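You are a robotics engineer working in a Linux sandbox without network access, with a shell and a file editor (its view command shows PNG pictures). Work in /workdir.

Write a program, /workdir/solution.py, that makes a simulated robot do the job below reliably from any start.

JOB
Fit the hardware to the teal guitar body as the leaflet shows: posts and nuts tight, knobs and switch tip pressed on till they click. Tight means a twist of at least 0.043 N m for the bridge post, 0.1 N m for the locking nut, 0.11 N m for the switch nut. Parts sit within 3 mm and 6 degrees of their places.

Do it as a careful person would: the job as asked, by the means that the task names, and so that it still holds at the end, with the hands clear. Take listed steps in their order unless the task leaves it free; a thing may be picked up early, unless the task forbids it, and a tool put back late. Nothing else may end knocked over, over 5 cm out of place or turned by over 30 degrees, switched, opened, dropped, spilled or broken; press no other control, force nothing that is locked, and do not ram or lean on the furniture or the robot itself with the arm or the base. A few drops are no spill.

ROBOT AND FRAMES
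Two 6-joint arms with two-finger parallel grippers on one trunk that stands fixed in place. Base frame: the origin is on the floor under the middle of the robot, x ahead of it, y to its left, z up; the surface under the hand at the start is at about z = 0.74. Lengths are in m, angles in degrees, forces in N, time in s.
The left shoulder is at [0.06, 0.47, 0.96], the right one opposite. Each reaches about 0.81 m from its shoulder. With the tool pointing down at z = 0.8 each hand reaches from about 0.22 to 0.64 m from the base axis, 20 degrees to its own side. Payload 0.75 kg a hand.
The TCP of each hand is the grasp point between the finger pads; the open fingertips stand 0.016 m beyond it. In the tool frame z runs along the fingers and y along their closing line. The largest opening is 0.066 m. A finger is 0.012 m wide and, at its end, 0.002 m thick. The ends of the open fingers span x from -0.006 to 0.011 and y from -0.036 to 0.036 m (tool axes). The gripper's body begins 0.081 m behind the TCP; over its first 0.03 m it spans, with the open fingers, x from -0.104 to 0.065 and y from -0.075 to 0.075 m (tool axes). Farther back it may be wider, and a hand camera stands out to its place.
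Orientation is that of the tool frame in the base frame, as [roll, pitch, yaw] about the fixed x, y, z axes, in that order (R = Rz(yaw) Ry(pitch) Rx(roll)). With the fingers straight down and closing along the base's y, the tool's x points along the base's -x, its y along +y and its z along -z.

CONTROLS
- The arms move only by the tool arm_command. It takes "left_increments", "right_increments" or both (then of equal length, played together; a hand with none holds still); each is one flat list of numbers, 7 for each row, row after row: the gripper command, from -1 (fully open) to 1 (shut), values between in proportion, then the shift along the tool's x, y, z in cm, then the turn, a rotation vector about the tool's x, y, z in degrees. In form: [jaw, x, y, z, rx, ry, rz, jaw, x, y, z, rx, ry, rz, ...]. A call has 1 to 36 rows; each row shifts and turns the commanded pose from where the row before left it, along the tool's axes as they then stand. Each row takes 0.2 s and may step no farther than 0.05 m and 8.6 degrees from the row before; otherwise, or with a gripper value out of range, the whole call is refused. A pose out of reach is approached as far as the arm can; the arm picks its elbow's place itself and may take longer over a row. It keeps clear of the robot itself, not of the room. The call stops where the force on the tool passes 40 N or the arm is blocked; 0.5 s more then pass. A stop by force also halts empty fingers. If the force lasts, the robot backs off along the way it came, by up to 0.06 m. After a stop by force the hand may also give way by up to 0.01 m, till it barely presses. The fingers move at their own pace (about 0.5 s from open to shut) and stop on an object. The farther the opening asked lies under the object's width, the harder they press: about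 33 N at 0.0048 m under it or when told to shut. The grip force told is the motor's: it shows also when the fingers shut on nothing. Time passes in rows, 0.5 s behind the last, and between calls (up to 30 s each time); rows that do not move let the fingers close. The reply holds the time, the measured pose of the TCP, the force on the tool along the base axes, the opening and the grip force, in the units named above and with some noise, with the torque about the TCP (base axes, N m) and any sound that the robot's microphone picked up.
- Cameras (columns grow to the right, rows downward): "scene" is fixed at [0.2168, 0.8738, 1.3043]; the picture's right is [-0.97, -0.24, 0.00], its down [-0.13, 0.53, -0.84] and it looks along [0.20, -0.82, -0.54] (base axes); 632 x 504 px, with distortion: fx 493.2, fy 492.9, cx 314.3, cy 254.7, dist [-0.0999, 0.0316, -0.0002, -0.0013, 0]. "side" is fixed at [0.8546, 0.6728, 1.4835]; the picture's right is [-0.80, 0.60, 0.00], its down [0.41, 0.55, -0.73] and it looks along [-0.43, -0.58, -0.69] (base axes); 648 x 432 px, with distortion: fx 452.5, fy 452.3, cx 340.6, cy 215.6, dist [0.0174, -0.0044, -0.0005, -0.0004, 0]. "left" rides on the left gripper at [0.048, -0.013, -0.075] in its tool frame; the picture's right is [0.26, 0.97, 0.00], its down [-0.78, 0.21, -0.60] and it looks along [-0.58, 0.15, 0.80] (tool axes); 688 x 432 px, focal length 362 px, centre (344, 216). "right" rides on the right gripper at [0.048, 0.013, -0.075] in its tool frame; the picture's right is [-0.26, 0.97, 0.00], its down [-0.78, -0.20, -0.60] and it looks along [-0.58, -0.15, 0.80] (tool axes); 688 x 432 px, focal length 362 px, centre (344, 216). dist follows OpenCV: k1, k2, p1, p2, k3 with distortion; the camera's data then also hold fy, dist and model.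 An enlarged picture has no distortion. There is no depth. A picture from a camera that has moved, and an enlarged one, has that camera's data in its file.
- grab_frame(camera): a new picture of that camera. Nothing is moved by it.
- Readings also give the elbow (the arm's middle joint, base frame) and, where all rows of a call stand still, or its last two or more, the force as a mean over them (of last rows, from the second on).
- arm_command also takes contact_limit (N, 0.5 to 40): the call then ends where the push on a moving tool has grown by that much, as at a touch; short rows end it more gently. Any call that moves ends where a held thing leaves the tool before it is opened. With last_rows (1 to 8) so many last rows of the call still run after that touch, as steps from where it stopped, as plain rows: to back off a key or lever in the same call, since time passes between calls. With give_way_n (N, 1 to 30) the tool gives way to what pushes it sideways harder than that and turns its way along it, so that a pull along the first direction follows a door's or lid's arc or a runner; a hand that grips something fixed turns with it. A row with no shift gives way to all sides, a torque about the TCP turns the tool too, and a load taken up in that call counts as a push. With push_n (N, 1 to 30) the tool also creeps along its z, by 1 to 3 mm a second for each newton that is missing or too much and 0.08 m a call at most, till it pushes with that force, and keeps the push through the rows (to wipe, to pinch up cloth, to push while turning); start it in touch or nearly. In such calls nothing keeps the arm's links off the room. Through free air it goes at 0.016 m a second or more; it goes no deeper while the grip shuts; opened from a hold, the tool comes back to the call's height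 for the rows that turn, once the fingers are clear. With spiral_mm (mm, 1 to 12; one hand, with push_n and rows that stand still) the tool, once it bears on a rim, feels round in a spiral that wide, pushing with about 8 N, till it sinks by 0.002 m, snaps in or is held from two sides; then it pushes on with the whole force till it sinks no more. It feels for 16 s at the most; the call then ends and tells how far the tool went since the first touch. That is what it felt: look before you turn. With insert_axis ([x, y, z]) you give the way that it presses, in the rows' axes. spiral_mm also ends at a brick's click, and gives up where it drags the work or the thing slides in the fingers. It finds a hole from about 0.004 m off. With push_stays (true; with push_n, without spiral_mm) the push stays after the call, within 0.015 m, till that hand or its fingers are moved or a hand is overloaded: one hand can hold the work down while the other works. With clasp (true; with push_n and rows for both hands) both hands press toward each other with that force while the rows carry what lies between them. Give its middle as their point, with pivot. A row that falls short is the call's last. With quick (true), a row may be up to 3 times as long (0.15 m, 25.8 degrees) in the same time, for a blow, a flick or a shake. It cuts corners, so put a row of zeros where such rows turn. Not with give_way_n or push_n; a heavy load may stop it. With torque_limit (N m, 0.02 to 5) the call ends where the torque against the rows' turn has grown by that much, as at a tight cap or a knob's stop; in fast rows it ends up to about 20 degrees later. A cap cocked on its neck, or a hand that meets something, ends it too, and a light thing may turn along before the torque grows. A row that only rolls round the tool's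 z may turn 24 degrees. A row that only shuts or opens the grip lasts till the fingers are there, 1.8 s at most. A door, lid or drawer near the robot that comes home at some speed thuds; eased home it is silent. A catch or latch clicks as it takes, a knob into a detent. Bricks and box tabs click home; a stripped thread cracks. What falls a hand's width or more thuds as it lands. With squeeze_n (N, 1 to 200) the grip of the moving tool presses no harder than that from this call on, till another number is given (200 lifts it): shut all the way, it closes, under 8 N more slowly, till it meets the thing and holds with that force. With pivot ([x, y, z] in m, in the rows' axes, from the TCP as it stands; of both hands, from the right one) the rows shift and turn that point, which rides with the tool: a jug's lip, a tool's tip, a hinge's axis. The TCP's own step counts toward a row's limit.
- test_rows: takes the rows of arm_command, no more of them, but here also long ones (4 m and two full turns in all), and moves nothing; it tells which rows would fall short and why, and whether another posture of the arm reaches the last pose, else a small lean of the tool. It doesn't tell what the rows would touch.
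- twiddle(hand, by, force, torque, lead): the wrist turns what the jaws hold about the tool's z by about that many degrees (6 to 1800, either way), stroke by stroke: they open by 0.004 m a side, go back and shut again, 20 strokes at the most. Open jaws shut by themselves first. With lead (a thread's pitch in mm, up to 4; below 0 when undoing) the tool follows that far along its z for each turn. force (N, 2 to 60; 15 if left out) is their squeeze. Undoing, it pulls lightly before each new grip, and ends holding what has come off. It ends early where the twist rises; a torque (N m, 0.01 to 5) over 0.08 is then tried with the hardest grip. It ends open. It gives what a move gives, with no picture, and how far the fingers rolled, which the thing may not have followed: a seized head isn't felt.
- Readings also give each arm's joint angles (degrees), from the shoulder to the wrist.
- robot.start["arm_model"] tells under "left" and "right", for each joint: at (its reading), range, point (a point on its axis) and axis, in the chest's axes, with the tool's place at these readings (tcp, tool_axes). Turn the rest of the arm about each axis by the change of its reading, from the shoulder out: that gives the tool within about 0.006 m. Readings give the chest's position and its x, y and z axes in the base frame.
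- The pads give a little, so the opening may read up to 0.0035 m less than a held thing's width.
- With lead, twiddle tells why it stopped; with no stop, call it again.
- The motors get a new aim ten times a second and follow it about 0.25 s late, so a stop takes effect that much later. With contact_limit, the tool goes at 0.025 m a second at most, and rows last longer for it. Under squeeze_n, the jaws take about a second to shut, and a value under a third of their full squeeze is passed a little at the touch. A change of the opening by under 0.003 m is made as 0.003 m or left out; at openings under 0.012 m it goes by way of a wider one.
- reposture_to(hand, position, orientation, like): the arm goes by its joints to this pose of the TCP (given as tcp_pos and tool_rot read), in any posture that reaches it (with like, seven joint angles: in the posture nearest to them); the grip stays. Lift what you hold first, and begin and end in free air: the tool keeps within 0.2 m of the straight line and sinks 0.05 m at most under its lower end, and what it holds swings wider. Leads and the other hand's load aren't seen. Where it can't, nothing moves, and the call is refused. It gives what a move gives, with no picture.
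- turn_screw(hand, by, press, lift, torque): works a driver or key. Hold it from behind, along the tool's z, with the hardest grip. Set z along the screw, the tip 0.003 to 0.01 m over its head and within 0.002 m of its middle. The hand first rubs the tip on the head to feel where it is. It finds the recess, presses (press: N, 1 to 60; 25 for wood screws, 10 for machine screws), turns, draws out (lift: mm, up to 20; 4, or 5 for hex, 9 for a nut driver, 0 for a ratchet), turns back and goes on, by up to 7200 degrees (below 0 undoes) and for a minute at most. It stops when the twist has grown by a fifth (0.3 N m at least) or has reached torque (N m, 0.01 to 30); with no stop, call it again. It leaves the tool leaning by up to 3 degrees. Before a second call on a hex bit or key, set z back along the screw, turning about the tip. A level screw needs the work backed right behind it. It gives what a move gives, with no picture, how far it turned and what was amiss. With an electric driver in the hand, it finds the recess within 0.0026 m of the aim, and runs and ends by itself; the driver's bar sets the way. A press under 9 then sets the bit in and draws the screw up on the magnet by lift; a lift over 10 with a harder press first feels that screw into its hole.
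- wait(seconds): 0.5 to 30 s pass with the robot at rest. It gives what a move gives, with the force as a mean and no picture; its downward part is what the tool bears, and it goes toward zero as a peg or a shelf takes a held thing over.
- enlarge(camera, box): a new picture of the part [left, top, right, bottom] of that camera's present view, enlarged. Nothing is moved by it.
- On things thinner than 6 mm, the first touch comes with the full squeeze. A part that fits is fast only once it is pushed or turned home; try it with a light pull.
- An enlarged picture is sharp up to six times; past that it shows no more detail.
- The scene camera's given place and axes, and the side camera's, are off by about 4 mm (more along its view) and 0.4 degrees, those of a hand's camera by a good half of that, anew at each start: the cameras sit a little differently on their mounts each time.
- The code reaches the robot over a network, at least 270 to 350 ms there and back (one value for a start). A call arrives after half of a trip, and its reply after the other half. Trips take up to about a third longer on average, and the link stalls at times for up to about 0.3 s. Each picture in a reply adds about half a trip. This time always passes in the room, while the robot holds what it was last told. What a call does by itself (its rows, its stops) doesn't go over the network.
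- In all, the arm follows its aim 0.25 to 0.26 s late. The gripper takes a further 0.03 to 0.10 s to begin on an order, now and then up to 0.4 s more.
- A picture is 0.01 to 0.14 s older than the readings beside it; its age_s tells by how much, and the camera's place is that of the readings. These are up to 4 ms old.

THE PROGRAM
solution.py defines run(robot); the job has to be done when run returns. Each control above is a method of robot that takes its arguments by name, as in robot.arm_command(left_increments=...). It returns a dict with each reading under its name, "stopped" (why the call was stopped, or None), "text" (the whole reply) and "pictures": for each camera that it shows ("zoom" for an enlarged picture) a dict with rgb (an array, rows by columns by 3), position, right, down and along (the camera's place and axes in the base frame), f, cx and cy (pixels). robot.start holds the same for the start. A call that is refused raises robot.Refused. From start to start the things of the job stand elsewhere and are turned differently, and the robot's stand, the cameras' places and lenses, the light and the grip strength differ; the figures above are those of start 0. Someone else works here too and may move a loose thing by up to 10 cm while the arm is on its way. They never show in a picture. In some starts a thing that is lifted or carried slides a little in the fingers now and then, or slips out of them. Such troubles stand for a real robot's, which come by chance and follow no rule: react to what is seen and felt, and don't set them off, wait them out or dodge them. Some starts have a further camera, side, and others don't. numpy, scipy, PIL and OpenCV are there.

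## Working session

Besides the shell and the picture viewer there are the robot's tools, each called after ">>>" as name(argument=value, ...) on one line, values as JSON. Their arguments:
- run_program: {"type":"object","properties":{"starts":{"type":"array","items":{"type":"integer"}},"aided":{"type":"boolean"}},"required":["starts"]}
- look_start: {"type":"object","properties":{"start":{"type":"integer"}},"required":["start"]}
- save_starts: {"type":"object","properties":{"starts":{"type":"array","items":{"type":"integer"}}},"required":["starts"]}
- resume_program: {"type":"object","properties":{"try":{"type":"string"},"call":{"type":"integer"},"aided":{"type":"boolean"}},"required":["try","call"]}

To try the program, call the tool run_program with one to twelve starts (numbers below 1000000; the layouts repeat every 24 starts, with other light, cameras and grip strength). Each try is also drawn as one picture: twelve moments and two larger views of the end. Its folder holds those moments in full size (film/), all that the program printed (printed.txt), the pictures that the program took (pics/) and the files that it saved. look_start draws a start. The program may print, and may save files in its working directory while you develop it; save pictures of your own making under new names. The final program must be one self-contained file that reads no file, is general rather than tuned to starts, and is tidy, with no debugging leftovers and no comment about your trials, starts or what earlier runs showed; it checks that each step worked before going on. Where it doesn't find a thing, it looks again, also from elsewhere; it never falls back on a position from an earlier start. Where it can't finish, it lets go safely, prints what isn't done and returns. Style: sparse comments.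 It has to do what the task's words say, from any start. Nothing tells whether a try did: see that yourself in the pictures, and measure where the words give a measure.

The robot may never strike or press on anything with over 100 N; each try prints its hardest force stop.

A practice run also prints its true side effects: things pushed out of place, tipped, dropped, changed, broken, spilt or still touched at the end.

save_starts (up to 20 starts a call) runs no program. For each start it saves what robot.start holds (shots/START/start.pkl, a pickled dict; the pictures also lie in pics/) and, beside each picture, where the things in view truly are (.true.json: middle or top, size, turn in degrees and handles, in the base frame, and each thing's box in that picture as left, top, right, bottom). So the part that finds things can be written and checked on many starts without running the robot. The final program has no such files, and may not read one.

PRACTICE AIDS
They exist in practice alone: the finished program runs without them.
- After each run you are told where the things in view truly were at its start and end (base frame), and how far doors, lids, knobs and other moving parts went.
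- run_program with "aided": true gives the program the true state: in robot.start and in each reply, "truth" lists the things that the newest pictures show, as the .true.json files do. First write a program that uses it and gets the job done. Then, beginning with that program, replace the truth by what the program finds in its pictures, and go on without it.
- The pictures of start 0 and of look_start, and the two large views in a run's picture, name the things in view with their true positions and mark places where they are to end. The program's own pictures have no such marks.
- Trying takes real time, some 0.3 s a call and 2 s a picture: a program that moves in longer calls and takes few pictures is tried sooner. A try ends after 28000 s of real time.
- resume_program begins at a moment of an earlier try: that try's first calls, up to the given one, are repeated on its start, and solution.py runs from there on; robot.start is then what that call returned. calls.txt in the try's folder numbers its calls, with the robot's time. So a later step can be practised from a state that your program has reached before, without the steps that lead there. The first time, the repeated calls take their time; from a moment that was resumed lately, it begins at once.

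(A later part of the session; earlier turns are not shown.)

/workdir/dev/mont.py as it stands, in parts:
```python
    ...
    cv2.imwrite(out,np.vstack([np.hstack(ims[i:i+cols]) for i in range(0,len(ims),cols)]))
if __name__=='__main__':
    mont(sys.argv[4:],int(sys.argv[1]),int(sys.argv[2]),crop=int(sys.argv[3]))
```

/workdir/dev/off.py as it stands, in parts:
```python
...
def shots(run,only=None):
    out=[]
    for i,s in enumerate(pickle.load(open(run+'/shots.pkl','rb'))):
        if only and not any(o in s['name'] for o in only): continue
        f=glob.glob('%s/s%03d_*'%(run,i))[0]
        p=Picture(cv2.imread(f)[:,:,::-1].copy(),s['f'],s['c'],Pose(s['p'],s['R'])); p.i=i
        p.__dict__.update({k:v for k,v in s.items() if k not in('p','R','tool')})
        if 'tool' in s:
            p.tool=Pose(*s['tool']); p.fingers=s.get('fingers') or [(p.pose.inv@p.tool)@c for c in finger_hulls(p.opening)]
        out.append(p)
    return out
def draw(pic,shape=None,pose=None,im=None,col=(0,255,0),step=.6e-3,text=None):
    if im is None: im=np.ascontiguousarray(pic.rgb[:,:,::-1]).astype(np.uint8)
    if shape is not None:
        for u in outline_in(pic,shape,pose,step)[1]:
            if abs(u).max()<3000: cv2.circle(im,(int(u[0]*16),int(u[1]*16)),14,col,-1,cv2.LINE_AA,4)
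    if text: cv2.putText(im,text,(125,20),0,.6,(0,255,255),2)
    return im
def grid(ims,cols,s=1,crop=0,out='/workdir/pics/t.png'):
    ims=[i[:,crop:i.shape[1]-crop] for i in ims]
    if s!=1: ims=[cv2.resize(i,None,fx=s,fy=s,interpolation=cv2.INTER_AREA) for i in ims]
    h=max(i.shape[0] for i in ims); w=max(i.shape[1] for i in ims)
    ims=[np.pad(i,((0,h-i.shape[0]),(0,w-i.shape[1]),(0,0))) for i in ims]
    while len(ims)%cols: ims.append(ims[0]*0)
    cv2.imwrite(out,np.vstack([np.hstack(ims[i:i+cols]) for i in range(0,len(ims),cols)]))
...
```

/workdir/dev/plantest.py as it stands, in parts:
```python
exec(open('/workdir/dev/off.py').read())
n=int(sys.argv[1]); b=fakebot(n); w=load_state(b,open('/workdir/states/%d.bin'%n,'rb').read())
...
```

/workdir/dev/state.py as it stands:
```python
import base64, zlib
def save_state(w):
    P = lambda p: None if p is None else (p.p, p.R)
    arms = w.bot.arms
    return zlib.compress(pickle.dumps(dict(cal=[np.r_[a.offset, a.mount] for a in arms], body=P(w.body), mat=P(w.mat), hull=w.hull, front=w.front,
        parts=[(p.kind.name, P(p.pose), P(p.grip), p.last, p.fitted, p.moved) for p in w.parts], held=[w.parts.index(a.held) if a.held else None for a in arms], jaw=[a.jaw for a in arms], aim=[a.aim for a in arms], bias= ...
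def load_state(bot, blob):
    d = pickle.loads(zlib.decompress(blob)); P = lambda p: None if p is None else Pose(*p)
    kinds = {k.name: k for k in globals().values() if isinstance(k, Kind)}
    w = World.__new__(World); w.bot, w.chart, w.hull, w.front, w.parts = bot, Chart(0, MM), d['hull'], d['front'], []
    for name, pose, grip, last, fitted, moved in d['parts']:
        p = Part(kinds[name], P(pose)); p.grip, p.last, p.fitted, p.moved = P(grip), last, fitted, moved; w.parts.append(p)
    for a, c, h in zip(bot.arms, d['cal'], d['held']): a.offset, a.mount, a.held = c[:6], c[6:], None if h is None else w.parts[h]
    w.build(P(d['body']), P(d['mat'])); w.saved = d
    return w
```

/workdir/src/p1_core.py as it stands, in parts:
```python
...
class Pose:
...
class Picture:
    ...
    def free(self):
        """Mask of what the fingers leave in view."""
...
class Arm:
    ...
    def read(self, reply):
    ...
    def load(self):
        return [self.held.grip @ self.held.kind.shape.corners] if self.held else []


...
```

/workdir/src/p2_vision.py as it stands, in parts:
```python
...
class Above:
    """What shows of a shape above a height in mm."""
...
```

```bash
cd /workdir; cat > dev/ov.py <<'E'
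# ov.py RUN cols scale idx...   (idx 'n' raw with r suffix)
exec(open('/workdir/dev/off.py').read())
def shape_of(n): return Above(shape_of(n[0]),n[1]) if isinstance(n,tuple) else globals()[n]
def load_shot(run,i):
    s=pickle.load(open(run+'/shots.pkl','rb'))[i]; f=glob.glob('%s/s%03d_*'%(run,i))[0]
    p=Picture(cv2.imread(f)[:,:,::-1].copy(),s['f'],s['c'],Pose(s['p'],s['R'])); p.__dict__.update({k:v for k,v in s.items() if k not in('p','R','tool')}); p.tool=Pose(*s['tool']); return p
if __name__=='__main__':
    run='/workdir/runs/'+sys.argv[1]; ims=[]
    for a in sys.argv[4:]:
        i=int(a.rstrip('r')); p=load_shot(run,i); im=draw(p); im=np.uint8(255*(im/255)**.7); t=''
        if p.__dict__.get('fits') and not a.endswith('r'):
            f=max(p.fits,key=lambda f:f[3]); t='%.2f %.2f'%(f[3],f[4])
            if f[0]: draw(p,shape_of(f[0]),Pose(f[1],f[2]),im,step=1.2e-3)
            cs,_=cv2.findContours(p.free(),cv2.RETR_LIST,cv2.CHAIN_APPROX_SIMPLE); cv2.drawContours(im,cs,-1,(255,0,255),1)
        cv2.putText(im,'%d %s %s'%(i,p.name,t),(5,20),0,.7,(0,255,255),2); ims.append(im)
    grid(ims,int(sys.argv[2]),float(sys.argv[3]))
E
python dev/ov.py 023_start4 2 1 12 13 20 21 36 4
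```

```text
(no output)
```

View /workdir/pics/t.png

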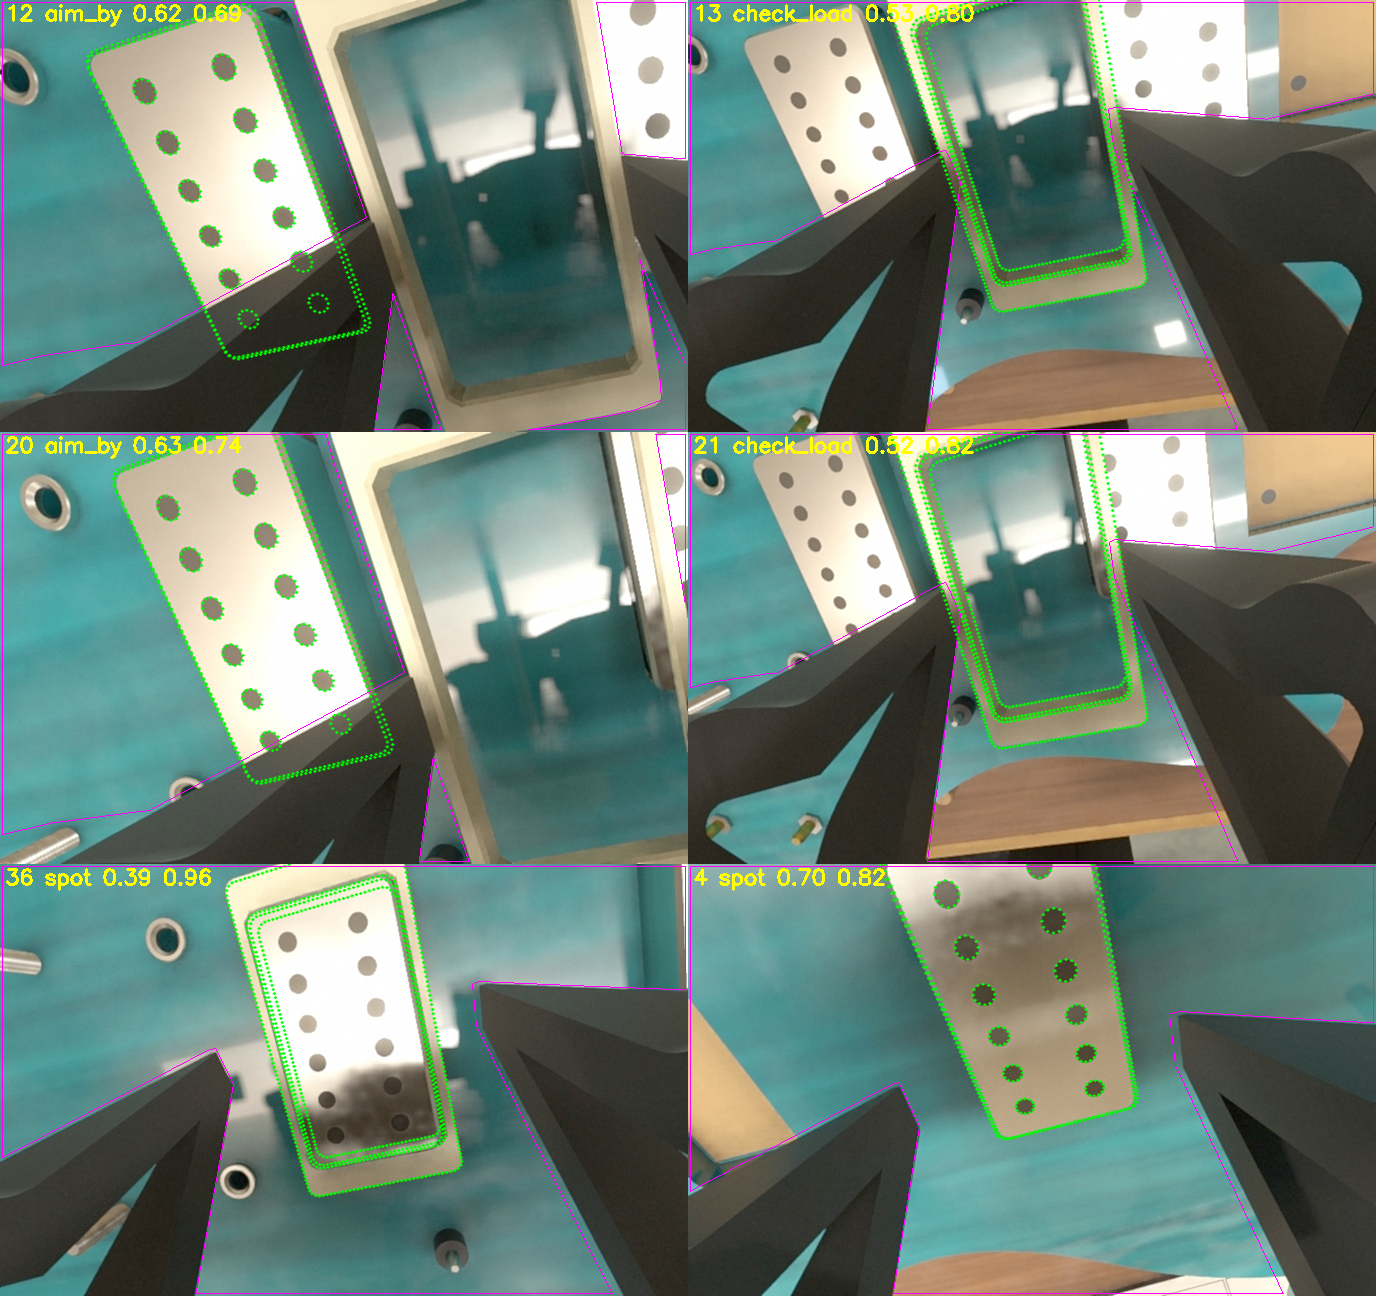

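```bash
cd /workdir; sed -n '/^\[272 /,/^\[345 /p' runs/023_start4/out.txt | cut -c1-170 | grep -vE "travel|check_load|aim_by"; sed -n '/^\[452 /,/^\[457 /p' runs/023_start4/out.txt | cut -c1-170
```

```text
[272 451s]       set_yaw 4s  miss [ 0.92 -1.39  1.73] turn [ 0.17  0.21 -0.08]
[273 453s]           nudge [ 0.86 -1.34 -4.4 ] got [-0.09 -0.45 -4.43] strain [ 0.81 -0.91 -0.22] F [2.8 3.  0.1]
[274 454s]           nudge [ 0.95 -0.9  -1.37] got [-0.16 -1.53 -3.42] strain [ 0.32 -0.37 -0.06] F [ 2.6  4.3 -0.2]
[275 455s]           nudge [1.11 0.63 2.05] got [ 1.32 -0.02 -0.1 ] strain [-0.15  0.09 -0.04] F [1.  0.7 0.3]
[276 456s]           nudge [-0.21  0.66  2.15] got [-1.04  0.49 -0.18] strain [0.09 0.16 0.03] F [-1.4 -3.   2.7]
[277 458s]           nudge [0.83 0.17 2.33] got [ 1.12 -0.01  0.01] strain [-0.08  0.13 -0.02] F [-1.5 -1.2  0.9]
[277 458s]       home 6s  miss [-0.29  0.18  2.32]
[278 459s]           nudge [-0.29  0.18 -2.5 ] got [ 0.61  0.3  -0.18] strain [-0.45 -0.44 -2.23] F [0.3 1.1 6. ]
[279 460s]           nudge [-0.  -0.  -2.5] got [ 0.29 -0.   -0.69] strain [-0.65 -0.41 -4.18] F [0.7 3.  8.4]
[279 460s]       sink 2s 0.01331 
[285 470s]       set_yaw 4s  miss [0.96 0.72 1.89] turn [ 0.12 -0.43  0.2 ]
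[286 472s]           nudge [ 1.09  0.78 -4.28] got [ 1.63  1.48 -4.29] strain [ 0.42 -0.02  0.02] F [-5.  -5.6  0.9]
[287 473s]           nudge [-0.54 -0.7  -1.27] got [-0.2   0.47 -0.16] strain [-0.09  0.05 -0.05] F [-3.2 -5.   0.2]
[288 474s]           nudge [-0.34 -1.18 -1.11] got [-0.54  0.32  0.11] strain [-0.28 -0.03 -0.07] F [-2.3 -3.4 -0.2]
[289 475s]           nudge [ 0.2  -1.5  -1.22] got [ 0.64 -1.65  0.09] strain [-0.57  0.36 -0.13] F [ 1.1  0.7 -0.3]
[290 476s]           nudge [-0.44  0.16 -1.3 ] got [-0.99  0.47  0.01] strain [-0.25  0.16 -0.06] F [-2.4 -3.  -0.8]
[291 478s]           nudge [ 0.55 -0.32 -1.31] got [-0.29 -0.15  0.19] strain [ 0.37 -0.41 -0.16] F [-2.3 -2.4 -0.6]
[292 479s]           nudge [ 0.84 -0.17 -1.5 ] got [ 2.08  0.93 -0.19] strain [-0.58 -0.29 -0.69] F [ 2.   3.9 -1.2]
[293 480s]           nudge [-1.24 -1.1  -1.31] got [-2.28 -1.17 -2.74] strain [-0.36 -0.43 -0.1 ] F [ 2.1  3.5 -0.4]
[294 481s]           nudge [1.04 0.07 1.43] got [-0.2  -0.86  0.08] strain [1.27 0.73 1.67] F [-1.9 -2.7 -0.4]
[295 483s]           nudge [1.24 0.93 1.34] got [ 1.05 -0.4   0.59] strain [0.27 1.14 0.93] F [-4.  -3.6 -0.3]
[296 484s]           nudge [0.19 1.33 0.75] got [0.22 1.47 0.91] strain [-0.34  0.01 -0.45] F [-3.  -6.6  0. ]
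[296 484s]       home 14s  miss [-0.03 -0.14 -0.16]
[297 485s]           nudge [-0.03 -0.14 -2.5 ] got [-0.11  1.3  -0.26] strain [-0.63 -0.62 -1.96] F [-3.7 -4.9  0. ]
[298 486s]           nudge [ 0.  -0.  -2.5] got [ 0.34  0.13 -1.28] strain [-0.69 -0.5  -2.69] F [-4.1 -5.5  1. ]
[299 488s]           nudge [-0.  -0.  -2.5] got [0.9  1.13 0.17] strain [-0.57 -0.25 -3.35] F [-2.7 -3.9  0.7]
[299 488s]       sink 4s 0.01529 
[305 497s]       set_yaw 4s  miss [ 3.29 -0.36  2.88] turn [ 0.06 -0.11 -0.14]
[306 499s]           nudge [ 3.32 -0.36 -3.8 ] got [ 4.8  -1.52 -3.61] strain [-0.22  0.14 -0.05] F [-4.4 -3.1 -0.1]
[307 500s]           nudge [-1.48  1.16 -1.  ] got [-1.65  1.08 -1.8 ] strain [-0.07  0.06  0.  ] F [-4.2 -5.5 -0.4]
[307 500s]       home 3s  miss [0.17 0.08 0.8 ]
[308 501s]           nudge [ 0.17  0.08 -2.5 ] got [-0.12  0.47 -1.85] strain [ 0.07  0.13 -0.15] F [-5.4 -5.5  1.6]
[309 502s]           nudge [ 0.29 -0.39 -2.5 ] got [1.15 0.04 0.13] strain [-0.37  0.01 -2.25] F [-3.2 -4.3  3.2]
[310 504s]           nudge [-0.  -0.  -2.5] got [ 0.1   0.11 -0.02] strain [-0.41 -0.07 -4.83] F [-5.8 -6.1  4.7]
[310 504s]       sink 4s 0.01396 
[316 514s]       set_yaw 4s  miss [0.8  0.59 0.93] turn [ 0.26 -0.36 -0.15]
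[317 515s]           nudge [ 0.91  0.65 -4.76] got [ 1.94 -0.16 -4.66] strain [0.16 0.27 0.05] F [-3.2 -5.3  0.8]
[318 516s]           nudge [-1.03  0.81 -1.86] got [-0.83  1.62 -1.48] strain [ 0.15 -0.09  0.01] F [-0.9 -3.1  0.1]
[319 518s]           nudge [-0.2  -0.81 -0.38] got [-0.43 -0.16 -0.21] strain [ 0.25 -0.16  0.06] F [-2.4 -4.8 -0.4]
[320 519s]           nudge [ 0.23 -0.64 -0.18] got [ 1.75 -1.53  0.09] strain [-0.08 -0.13 -0.02] F [-2.9 -3.2  0.6]
[321 520s]           nudge [-1.53  0.89 -0.27] got [-2.51  2.08 -0.07] strain [ 0.09 -0.46  0.01] F [-1.9 -1.4  0.1]
[322 521s]           nudge [ 0.98 -1.19 -0.2 ] got [ 0.64 -1.18  0.1 ] strain [ 0.26 -0.22  0.  ] F [-2.7 -2.8  0. ]
[322 521s]       home 8s  miss [ 0.34 -0.01 -0.3 ]
[323 522s]           nudge [ 0.34 -0.01 -2.5 ] got [ 1.18  0.99 -0.52] strain [-0.79 -1.47 -2.18] F [1.9 4.2 0.8]
[324 524s]           nudge [-0.  -0.  -2.5] got [ 0.12 -0.33 -1.31] strain [-0.7  -0.92 -1.77] F [1.6 3.8 6.7]
[325 525s]           nudge [-0.  -0.  -2.5] got [ 0.79  0.56 -0.72] strain [-1.21 -1.36 -2.43] F [1.5 4.6 9. ]
[326 526s]           nudge [-0.  -0.  -2.5] got [ 0.14  0.04 -0.1 ] strain [-1.06 -0.97 -4.31] F [-0.3  0.   6.8]
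[326 526s]       sink 5s 0.01415 
[332 536s]       set_yaw 4s  miss [1.64 0.1  1.8 ] turn [ 0.04 -0.26 -0.15]
[333 538s]           nudge [ 1.72  0.09 -4.33] got [ 3.38 -0.56 -2.71] strain [0.29 0.11 0.09] F [-3.9 -4.7  0.3]
[334 539s]           nudge [-1.66  0.66 -2.96] got [-2.4   2.28 -2.37] strain [ 0.62 -0.41 -0.11] F [-1.9 -3.4 -0.1]
[335 540s]           nudge [ 0.73 -1.62 -0.59] got [ 1.22 -0.62  0.21] strain [ 0.37 -0.28  0.03] F [-4.  -6.2  0.5]
[336 542s]           nudge [-0.49 -1.   -0.79] got [-0.07 -0.8   0.35] strain [ 0.32 -0.19  0.09] F [-4.5 -4.2  0.4]
[337 543s]           nudge [-0.42 -0.2  -1.15] got [0.16 0.15 0.21] strain [ 0.16 -0.18  0.07] F [-2.4 -3.6  0.1]
[338 544s]           nudge [-0.58 -0.35 -1.36] got [-0.35 -0.42 -0.  ] strain [-0.06  0.11  0.08] F [-3.6 -4.  -0.4]
[339 545s]           nudge [-0.22  0.07 -1.36] got [0.14 0.18 0.2 ] strain [ 0.23 -0.14  0.06] F [ 0.2 -0.6 -1. ]
[340 547s]           nudge [-0.36 -0.11 -1.56] got [0.59 0.94 0.1 ] strain [-0.64 -1.5  -1.71] F [ 2.8  3.1 -0.1]
[341 548s]           nudge [-0.95 -1.04 -1.66] got [-0.43 -0.75 -1.29] strain [-0.33 -0.62 -0.73] F [ 3.3  4.2 -0.1]
[341 548s]       home 12s  miss [-0.52 -0.29 -0.37]
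[342 549s]           nudge [-0.52 -0.29 -2.5 ] got [-0.93 -0.25 -2.33] strain [ 0.26 -0.92 -0.93] F [ 2.6  3.6 -0.8]
[343 550s]           nudge [ 0.41 -0.05 -2.5 ] got [ 1.32 -0.54 -0.85] strain [-0.29 -0.74 -2.44] F [0.9 2.7 4.9]
[344 552s]           nudge [-0.   0.  -2.5] got [ 0.16 -0.14 -0.08] strain [ 0.46  0.03 -0.66] F [0.  2.7 8.9]
[345 553s]           nudge [-1.07  0.63 -5.  ] got [ 0.43  0.19 -0.06] strain [-0.84  0.41 -5.4 ] F [-1.7 -2.6  9. ]
[452 707s]           nudge [-1.35 -1.35 -1.7 ] got [-1.47 -1.2  -2.04] strain [ 0.06 -0.51  0.01] F [ 2.1  2.7 -1.5]
[452 707s]       home 10s  miss [ 0.12 -0.15  0.33]
[453 708s]           nudge [ 0.12 -0.15 -2.5 ] got [-0.78 -0.39 -2.98] strain [ 0.27 -0.54  0.1 ] F [ 3.8  4.8 -1. ]
[454 709s]           nudge [ 0.9   0.23 -2.5 ] got [ 0.27 -0.89 -3.91] strain [-0.22 -0.87 -0.14] F [ 2.5  4.6 -0.3]
[455 710s]           nudge [ 0.63  1.13 -5.  ] got [-0.03  0.17 -5.68] strain [ 0.44 -0.44  0.16] F [0.6 0.6 0.7]
[456 712s]           nudge [ 0.66  0.95 -3.9 ] got [ 0.55 -0.12 -3.1 ] strain [ 0.59 -0.28 -1.09] F [-0.3  0.7  4. ]
[457 713s]           nudge [ 0.    0.   -0.79] got [-0.   -0.01 -0.27] strain [ 0.47 -0.21 -1.59] F [-2.4 -1.1  6.2]
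```

```bash
cd /workdir; grep -v nudge runs/023_start18/out.txt | cut -c1-200 | grep -vE "travel|let_go|set_yaw" | sed -n '19,85p'
```

```text
[207 336s] switch washer (array([483.99, 213.05, 757.67]), 0)
[207 336s] switch nut (array([541.99, 212.95, 759.77]), 0)
[207 336s] ===== WASHERS
[207 336s]   plan 0s (left, P[484.  213.  758.6] tilt 180.0 yaw 149.9, P[ -3.3   0.  -14.7] tilt 0.0 yaw 0.0, Place(P[404.   0. 789.] tilt 0.0 yaw 0.0), 5.357) switch washer
[209 363s]     spot 0s (P[484.  213.1 758.3] tilt 180.0 yaw 149.9, 0.8322) s0 was P[484.  213.  758.6] tilt 180.0 yaw 149.9
[212 368s]     home 3s  miss [ 0.66 -0.95 -0.57]
[215 372s]     check_load 0s 0.847 s1 grip [-0.52  0.5  -1.24] axis [-0. -0.  1.] q[31. 40. 79. -0. 61.  3.] open 31.8 sq 10
[215 372s]   pick 36s  
[216 378s]       aim_by 6s [0. 0. 0.] s1
[217 378s]       check_load 0s 0.8127 s2 grip [-0.59  0.49 -1.19] axis [-0. -0.  1.] q[ 54.  56.  43.  -1.  80. -94.] open 31.8 sq 11
[219 382s]       home 2s  miss [ 0.72 -0.45  0.67]
[220 383s]       sink 1s 0.001356 
[220 383s]     put 11s [0. 0. 0.] 
[223 387s]     spot 0s (P[402.9   0.6 791.1] tilt 180.0 yaw 29.9, 0.8089) s3 was P[404.    0.  790.8] tilt 180.0 yaw 30.0
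[223 387s]   set_down 15s  
[223 387s]   plan 0s (right, P[402.9   0.6 791.1] tilt 180.0 yaw -15.1, P[ -3.3   0.  -14.7] tilt 0.0 yaw 0.0, Place(P[ 564.4 -234.4  789. ] tilt 0.0 yaw -0.1), 2.939) switch washer
[226 402s]     spot 0s (P[403.    0.3 790.8] tilt 180.0 yaw -15.1, 0.8375) s4 was P[402.9   0.6 791.1] tilt 180.0 yaw -15.1
[229 408s]     home 3s  miss [-0.16  0.63  0.43]
[232 412s]     check_load 0s 0.7202 s5 grip [-4.04 -0.38 -2.26] axis [ 0.02 -0.    1.  ] q[  54.   56.   42.    1.   81. -111.] open 31.8 sq 10
[232 412s]   pick 25s  
[234 418s]       aim_by 6s [0.22 0.28 0.  ] s6
[235 418s]       check_load 0s 0.8337 s7 grip [-4.21 -0.46 -1.94] axis [ 0.01 -0.    1.  ] q[24. 50. 51.  2. 77. -6.] open 31.8 sq 10
[239 426s]       home 4s  miss [-0.11 -0.49 -0.1 ]
[247 436s]       sink 10s 0.0008202 
[247 436s]     put 24s [0.22 0.28 0.  ] 
[250 441s]     spot 0s (P[ 565.3 -234.3  791.2] tilt 180.0 yaw -150.1, 0.7614) s8 was P[ 564.7 -234.1  790.8] tilt 180.0 yaw -150.1
[250 441s]   set_down 29s  
[250 441s] fit_part 105s  
[250 441s] ===== SWITCH_NUTS
[250 441s]   plan 0s (left, P[542.  213.  762.8] tilt 180.0 yaw 149.9, P[ -1.2   0.  -12.9] tilt 7.5 yaw 0.0, Place(P[404.   0. 789.] tilt 0.0 yaw 0.0), 2.176) switch nut
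[253 452s]     spot 0s (P[542.  213.1 762.6] tilt 180.0 yaw 149.9, 0.7627) s9 was P[542.  213.  762.8] tilt 180.0 yaw 149.9
[256 458s]     home 3s  miss [-0.16  0.04 -0.16]
[259 461s]     check_load 0s 0.6462 s10 grip [ 0.17  0.35 -4.45] axis [0.15 0.   0.99] q[28. 43. 72.  0. 56.  0.] open 17.7 sq 29
[259 461s]   pick 21s  
[260 465s]       aim_by 4s [0. 0. 0.] s10
[261 465s]       check_load 0s 0.7435 s11 grip [ 0.15  0.34 -4.46] axis [0.16 0.   0.99] q[54. 49. 57.  1. 65. -4.] open 17.7 sq 30
[263 469s]       home 2s  miss [-0.04 -1.17  0.07]
[264 470s]       sink 1s 0.002423 
[264 470s]     put 9s [0. 0. 0.] 
[267 474s]     spot 0s (P[404.8  -0.5 795. ] tilt 180.0 yaw 120.0, 0.7613) s12 was P[404.   0. 795.] tilt 180.0 yaw 120.0
[267 474s]   set_down 13s  
[267 474s]   plan 0s (right, P[404.8  -0.5 789. ] tilt 0.0 yaw 60.0, P[ 1.2  0.  18.9] tilt 172.5 yaw 180.0, Place(P[ 564.4 -234.4  790.8] tilt 0.0 yaw -0.1), 0.8074) switch nut
[270 485s]     spot 0s (P[404.3  -0.3 789.1] tilt 0.0 yaw 60.0, 0.7187) s13 was P[404.8  -0.5 789. ] tilt 0.0 yaw 60.0
[277 495s]     home 8s  miss [0.29 1.21 1.59]
[280 499s]     check_load 0s 0.7752 s14 grip [-1.11 -0.38  0.14] axis [-0.12  0.   -0.99] q[53. 50. 56.  2. 67. -7.] open 17.4 sq 30
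[280 499s]   pick 24s  
[282 503s]       aim_by 4s [0. 0. 0.] s15
[283 503s]       check_load 0s 0.8459 s16 grip [-1.06 -0.39  0.11] axis [-0.12  0.   -0.99] q[ 22.  49.  54.   8.  78. -99.] open 17.4 sq 30
[286 509s]       home 3s  miss [ 0.04 -0.03 -0.56]
[288 512s]       sink 2s 0.005709 
[292 516s]       aim_by 2s [-0.35  0.    0.  ] s17
[293 516s]       check_load 0s 0.8567 s18 grip [-1.3  -0.39  0.07] axis [-0.11  0.   -0.99] q[ 22.  49.  54.   8.  77. -99.] open 17.4 sq 30
[297 524s]       home 4s  miss [-0.64 -0.31 -0.86]
[298 525s]       sink 1s 0.005903 
[302 530s]       aim_by 2s [-2.46 -0.79  0.  ] s19
[303 530s]       check_load 0s 0.8507 s20 grip [-1.28 -0.39  0.1 ] axis [-0.1   0.   -0.99] q[ 22.  49.  54.   8.  78. -99.] open 17.4 sq 30
[305 534s]       home 2s  miss [-0.38 -0.32 -0.54]
[307 537s]       sink 3s 0.005665 
[311 542s]       aim_by 2s [-3.08 -1.12  0.  ] s21
[312 542s]       check_load 0s 0.8429 s22 grip [-1.54 -0.38  0.11] axis [-0.1  0.  -1. ] q[ 22.  49.  54.   7.  77. -99.] open 17.4 sq 30
[314 546s]       home 1s  miss [ 0.33  0.27 -0.69]
[316 549s]       sink 3s 0.005797 
[320 554s]       aim_by 2s [0. 0. 0.] s23
[321 554s]       check_load 0s 0.8462 s24 grip [-1.78 -0.38  0.19] axis [-0.09  0.01 -1.  ] q[ 23.  49.  54.   7.  77. -99.] open 17.4 sq 30
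[324 560s]       home 3s  miss [0.28 0.24 0.3 ]
[326 562s]       sink 3s 0.004888 
[328 566s]     put TROUBLE the switch nut does not go onto its place
```

```bash
cd /workdir; ls; ls src dev states runs | head -150; wc -l src/*.py
```

```text
__pycache__
a.txt
dev
pics
runs
shots
solution.py
src
start0
states
dev:
ba.py
base0.py
build.sh
core.py
crude.py
devrun.py
dry.py
e1.py
e2.py
e3.py
e4.py
fiterr.py
kin.py
mk.py
mont.py
off.py
ortho.py
ov.py
plantest.py
shape.py
state.py
sub.py
x1.py
x2.py
x3.py

runs:
003_start18
004_start18
005_start20
006_start18
007_start18
007_start2
007_start4
008_start18
009_start18
010_start18
011_start18
012_start18
013_start0
013_start1
013_start13
013_start15
013_start17
013_start18
013_start21
013_start23
013_start4
013_start5
013_start8
013_start9
014_start18
014_start4
015_start4
016_start4
017_start4
018_start4
019_start4
020_start4
021_start18
021_start4
022_start10
022_start11
022_start12
022_start14
022_start16
022_start19
022_start2
022_start20
022_start22
022_start3
022_start6
022_start7
023_start16
023_start18
023_start4
023_start7
023_start9

src:
p1_core.py
p2_vision.py
p3_models.py
p4_calibrate.py
p5_world.py
p6_motion.py
p7_find.py
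p8_plan.py
p9_skills.py
pA_job.py

states:
16.bin
7.bin
  397 src/p1_core.py
  242 src/p2_vision.py
   99 src/p3_models.py
  161 src/p4_calibrate.py
  196 src/p5_world.py
  122 src/p6_motion.py
  195 src/p7_find.py
  180 src/p8_plan.py
  239 src/p9_skills.py
  108 src/pA_job.py
 1939 total
```

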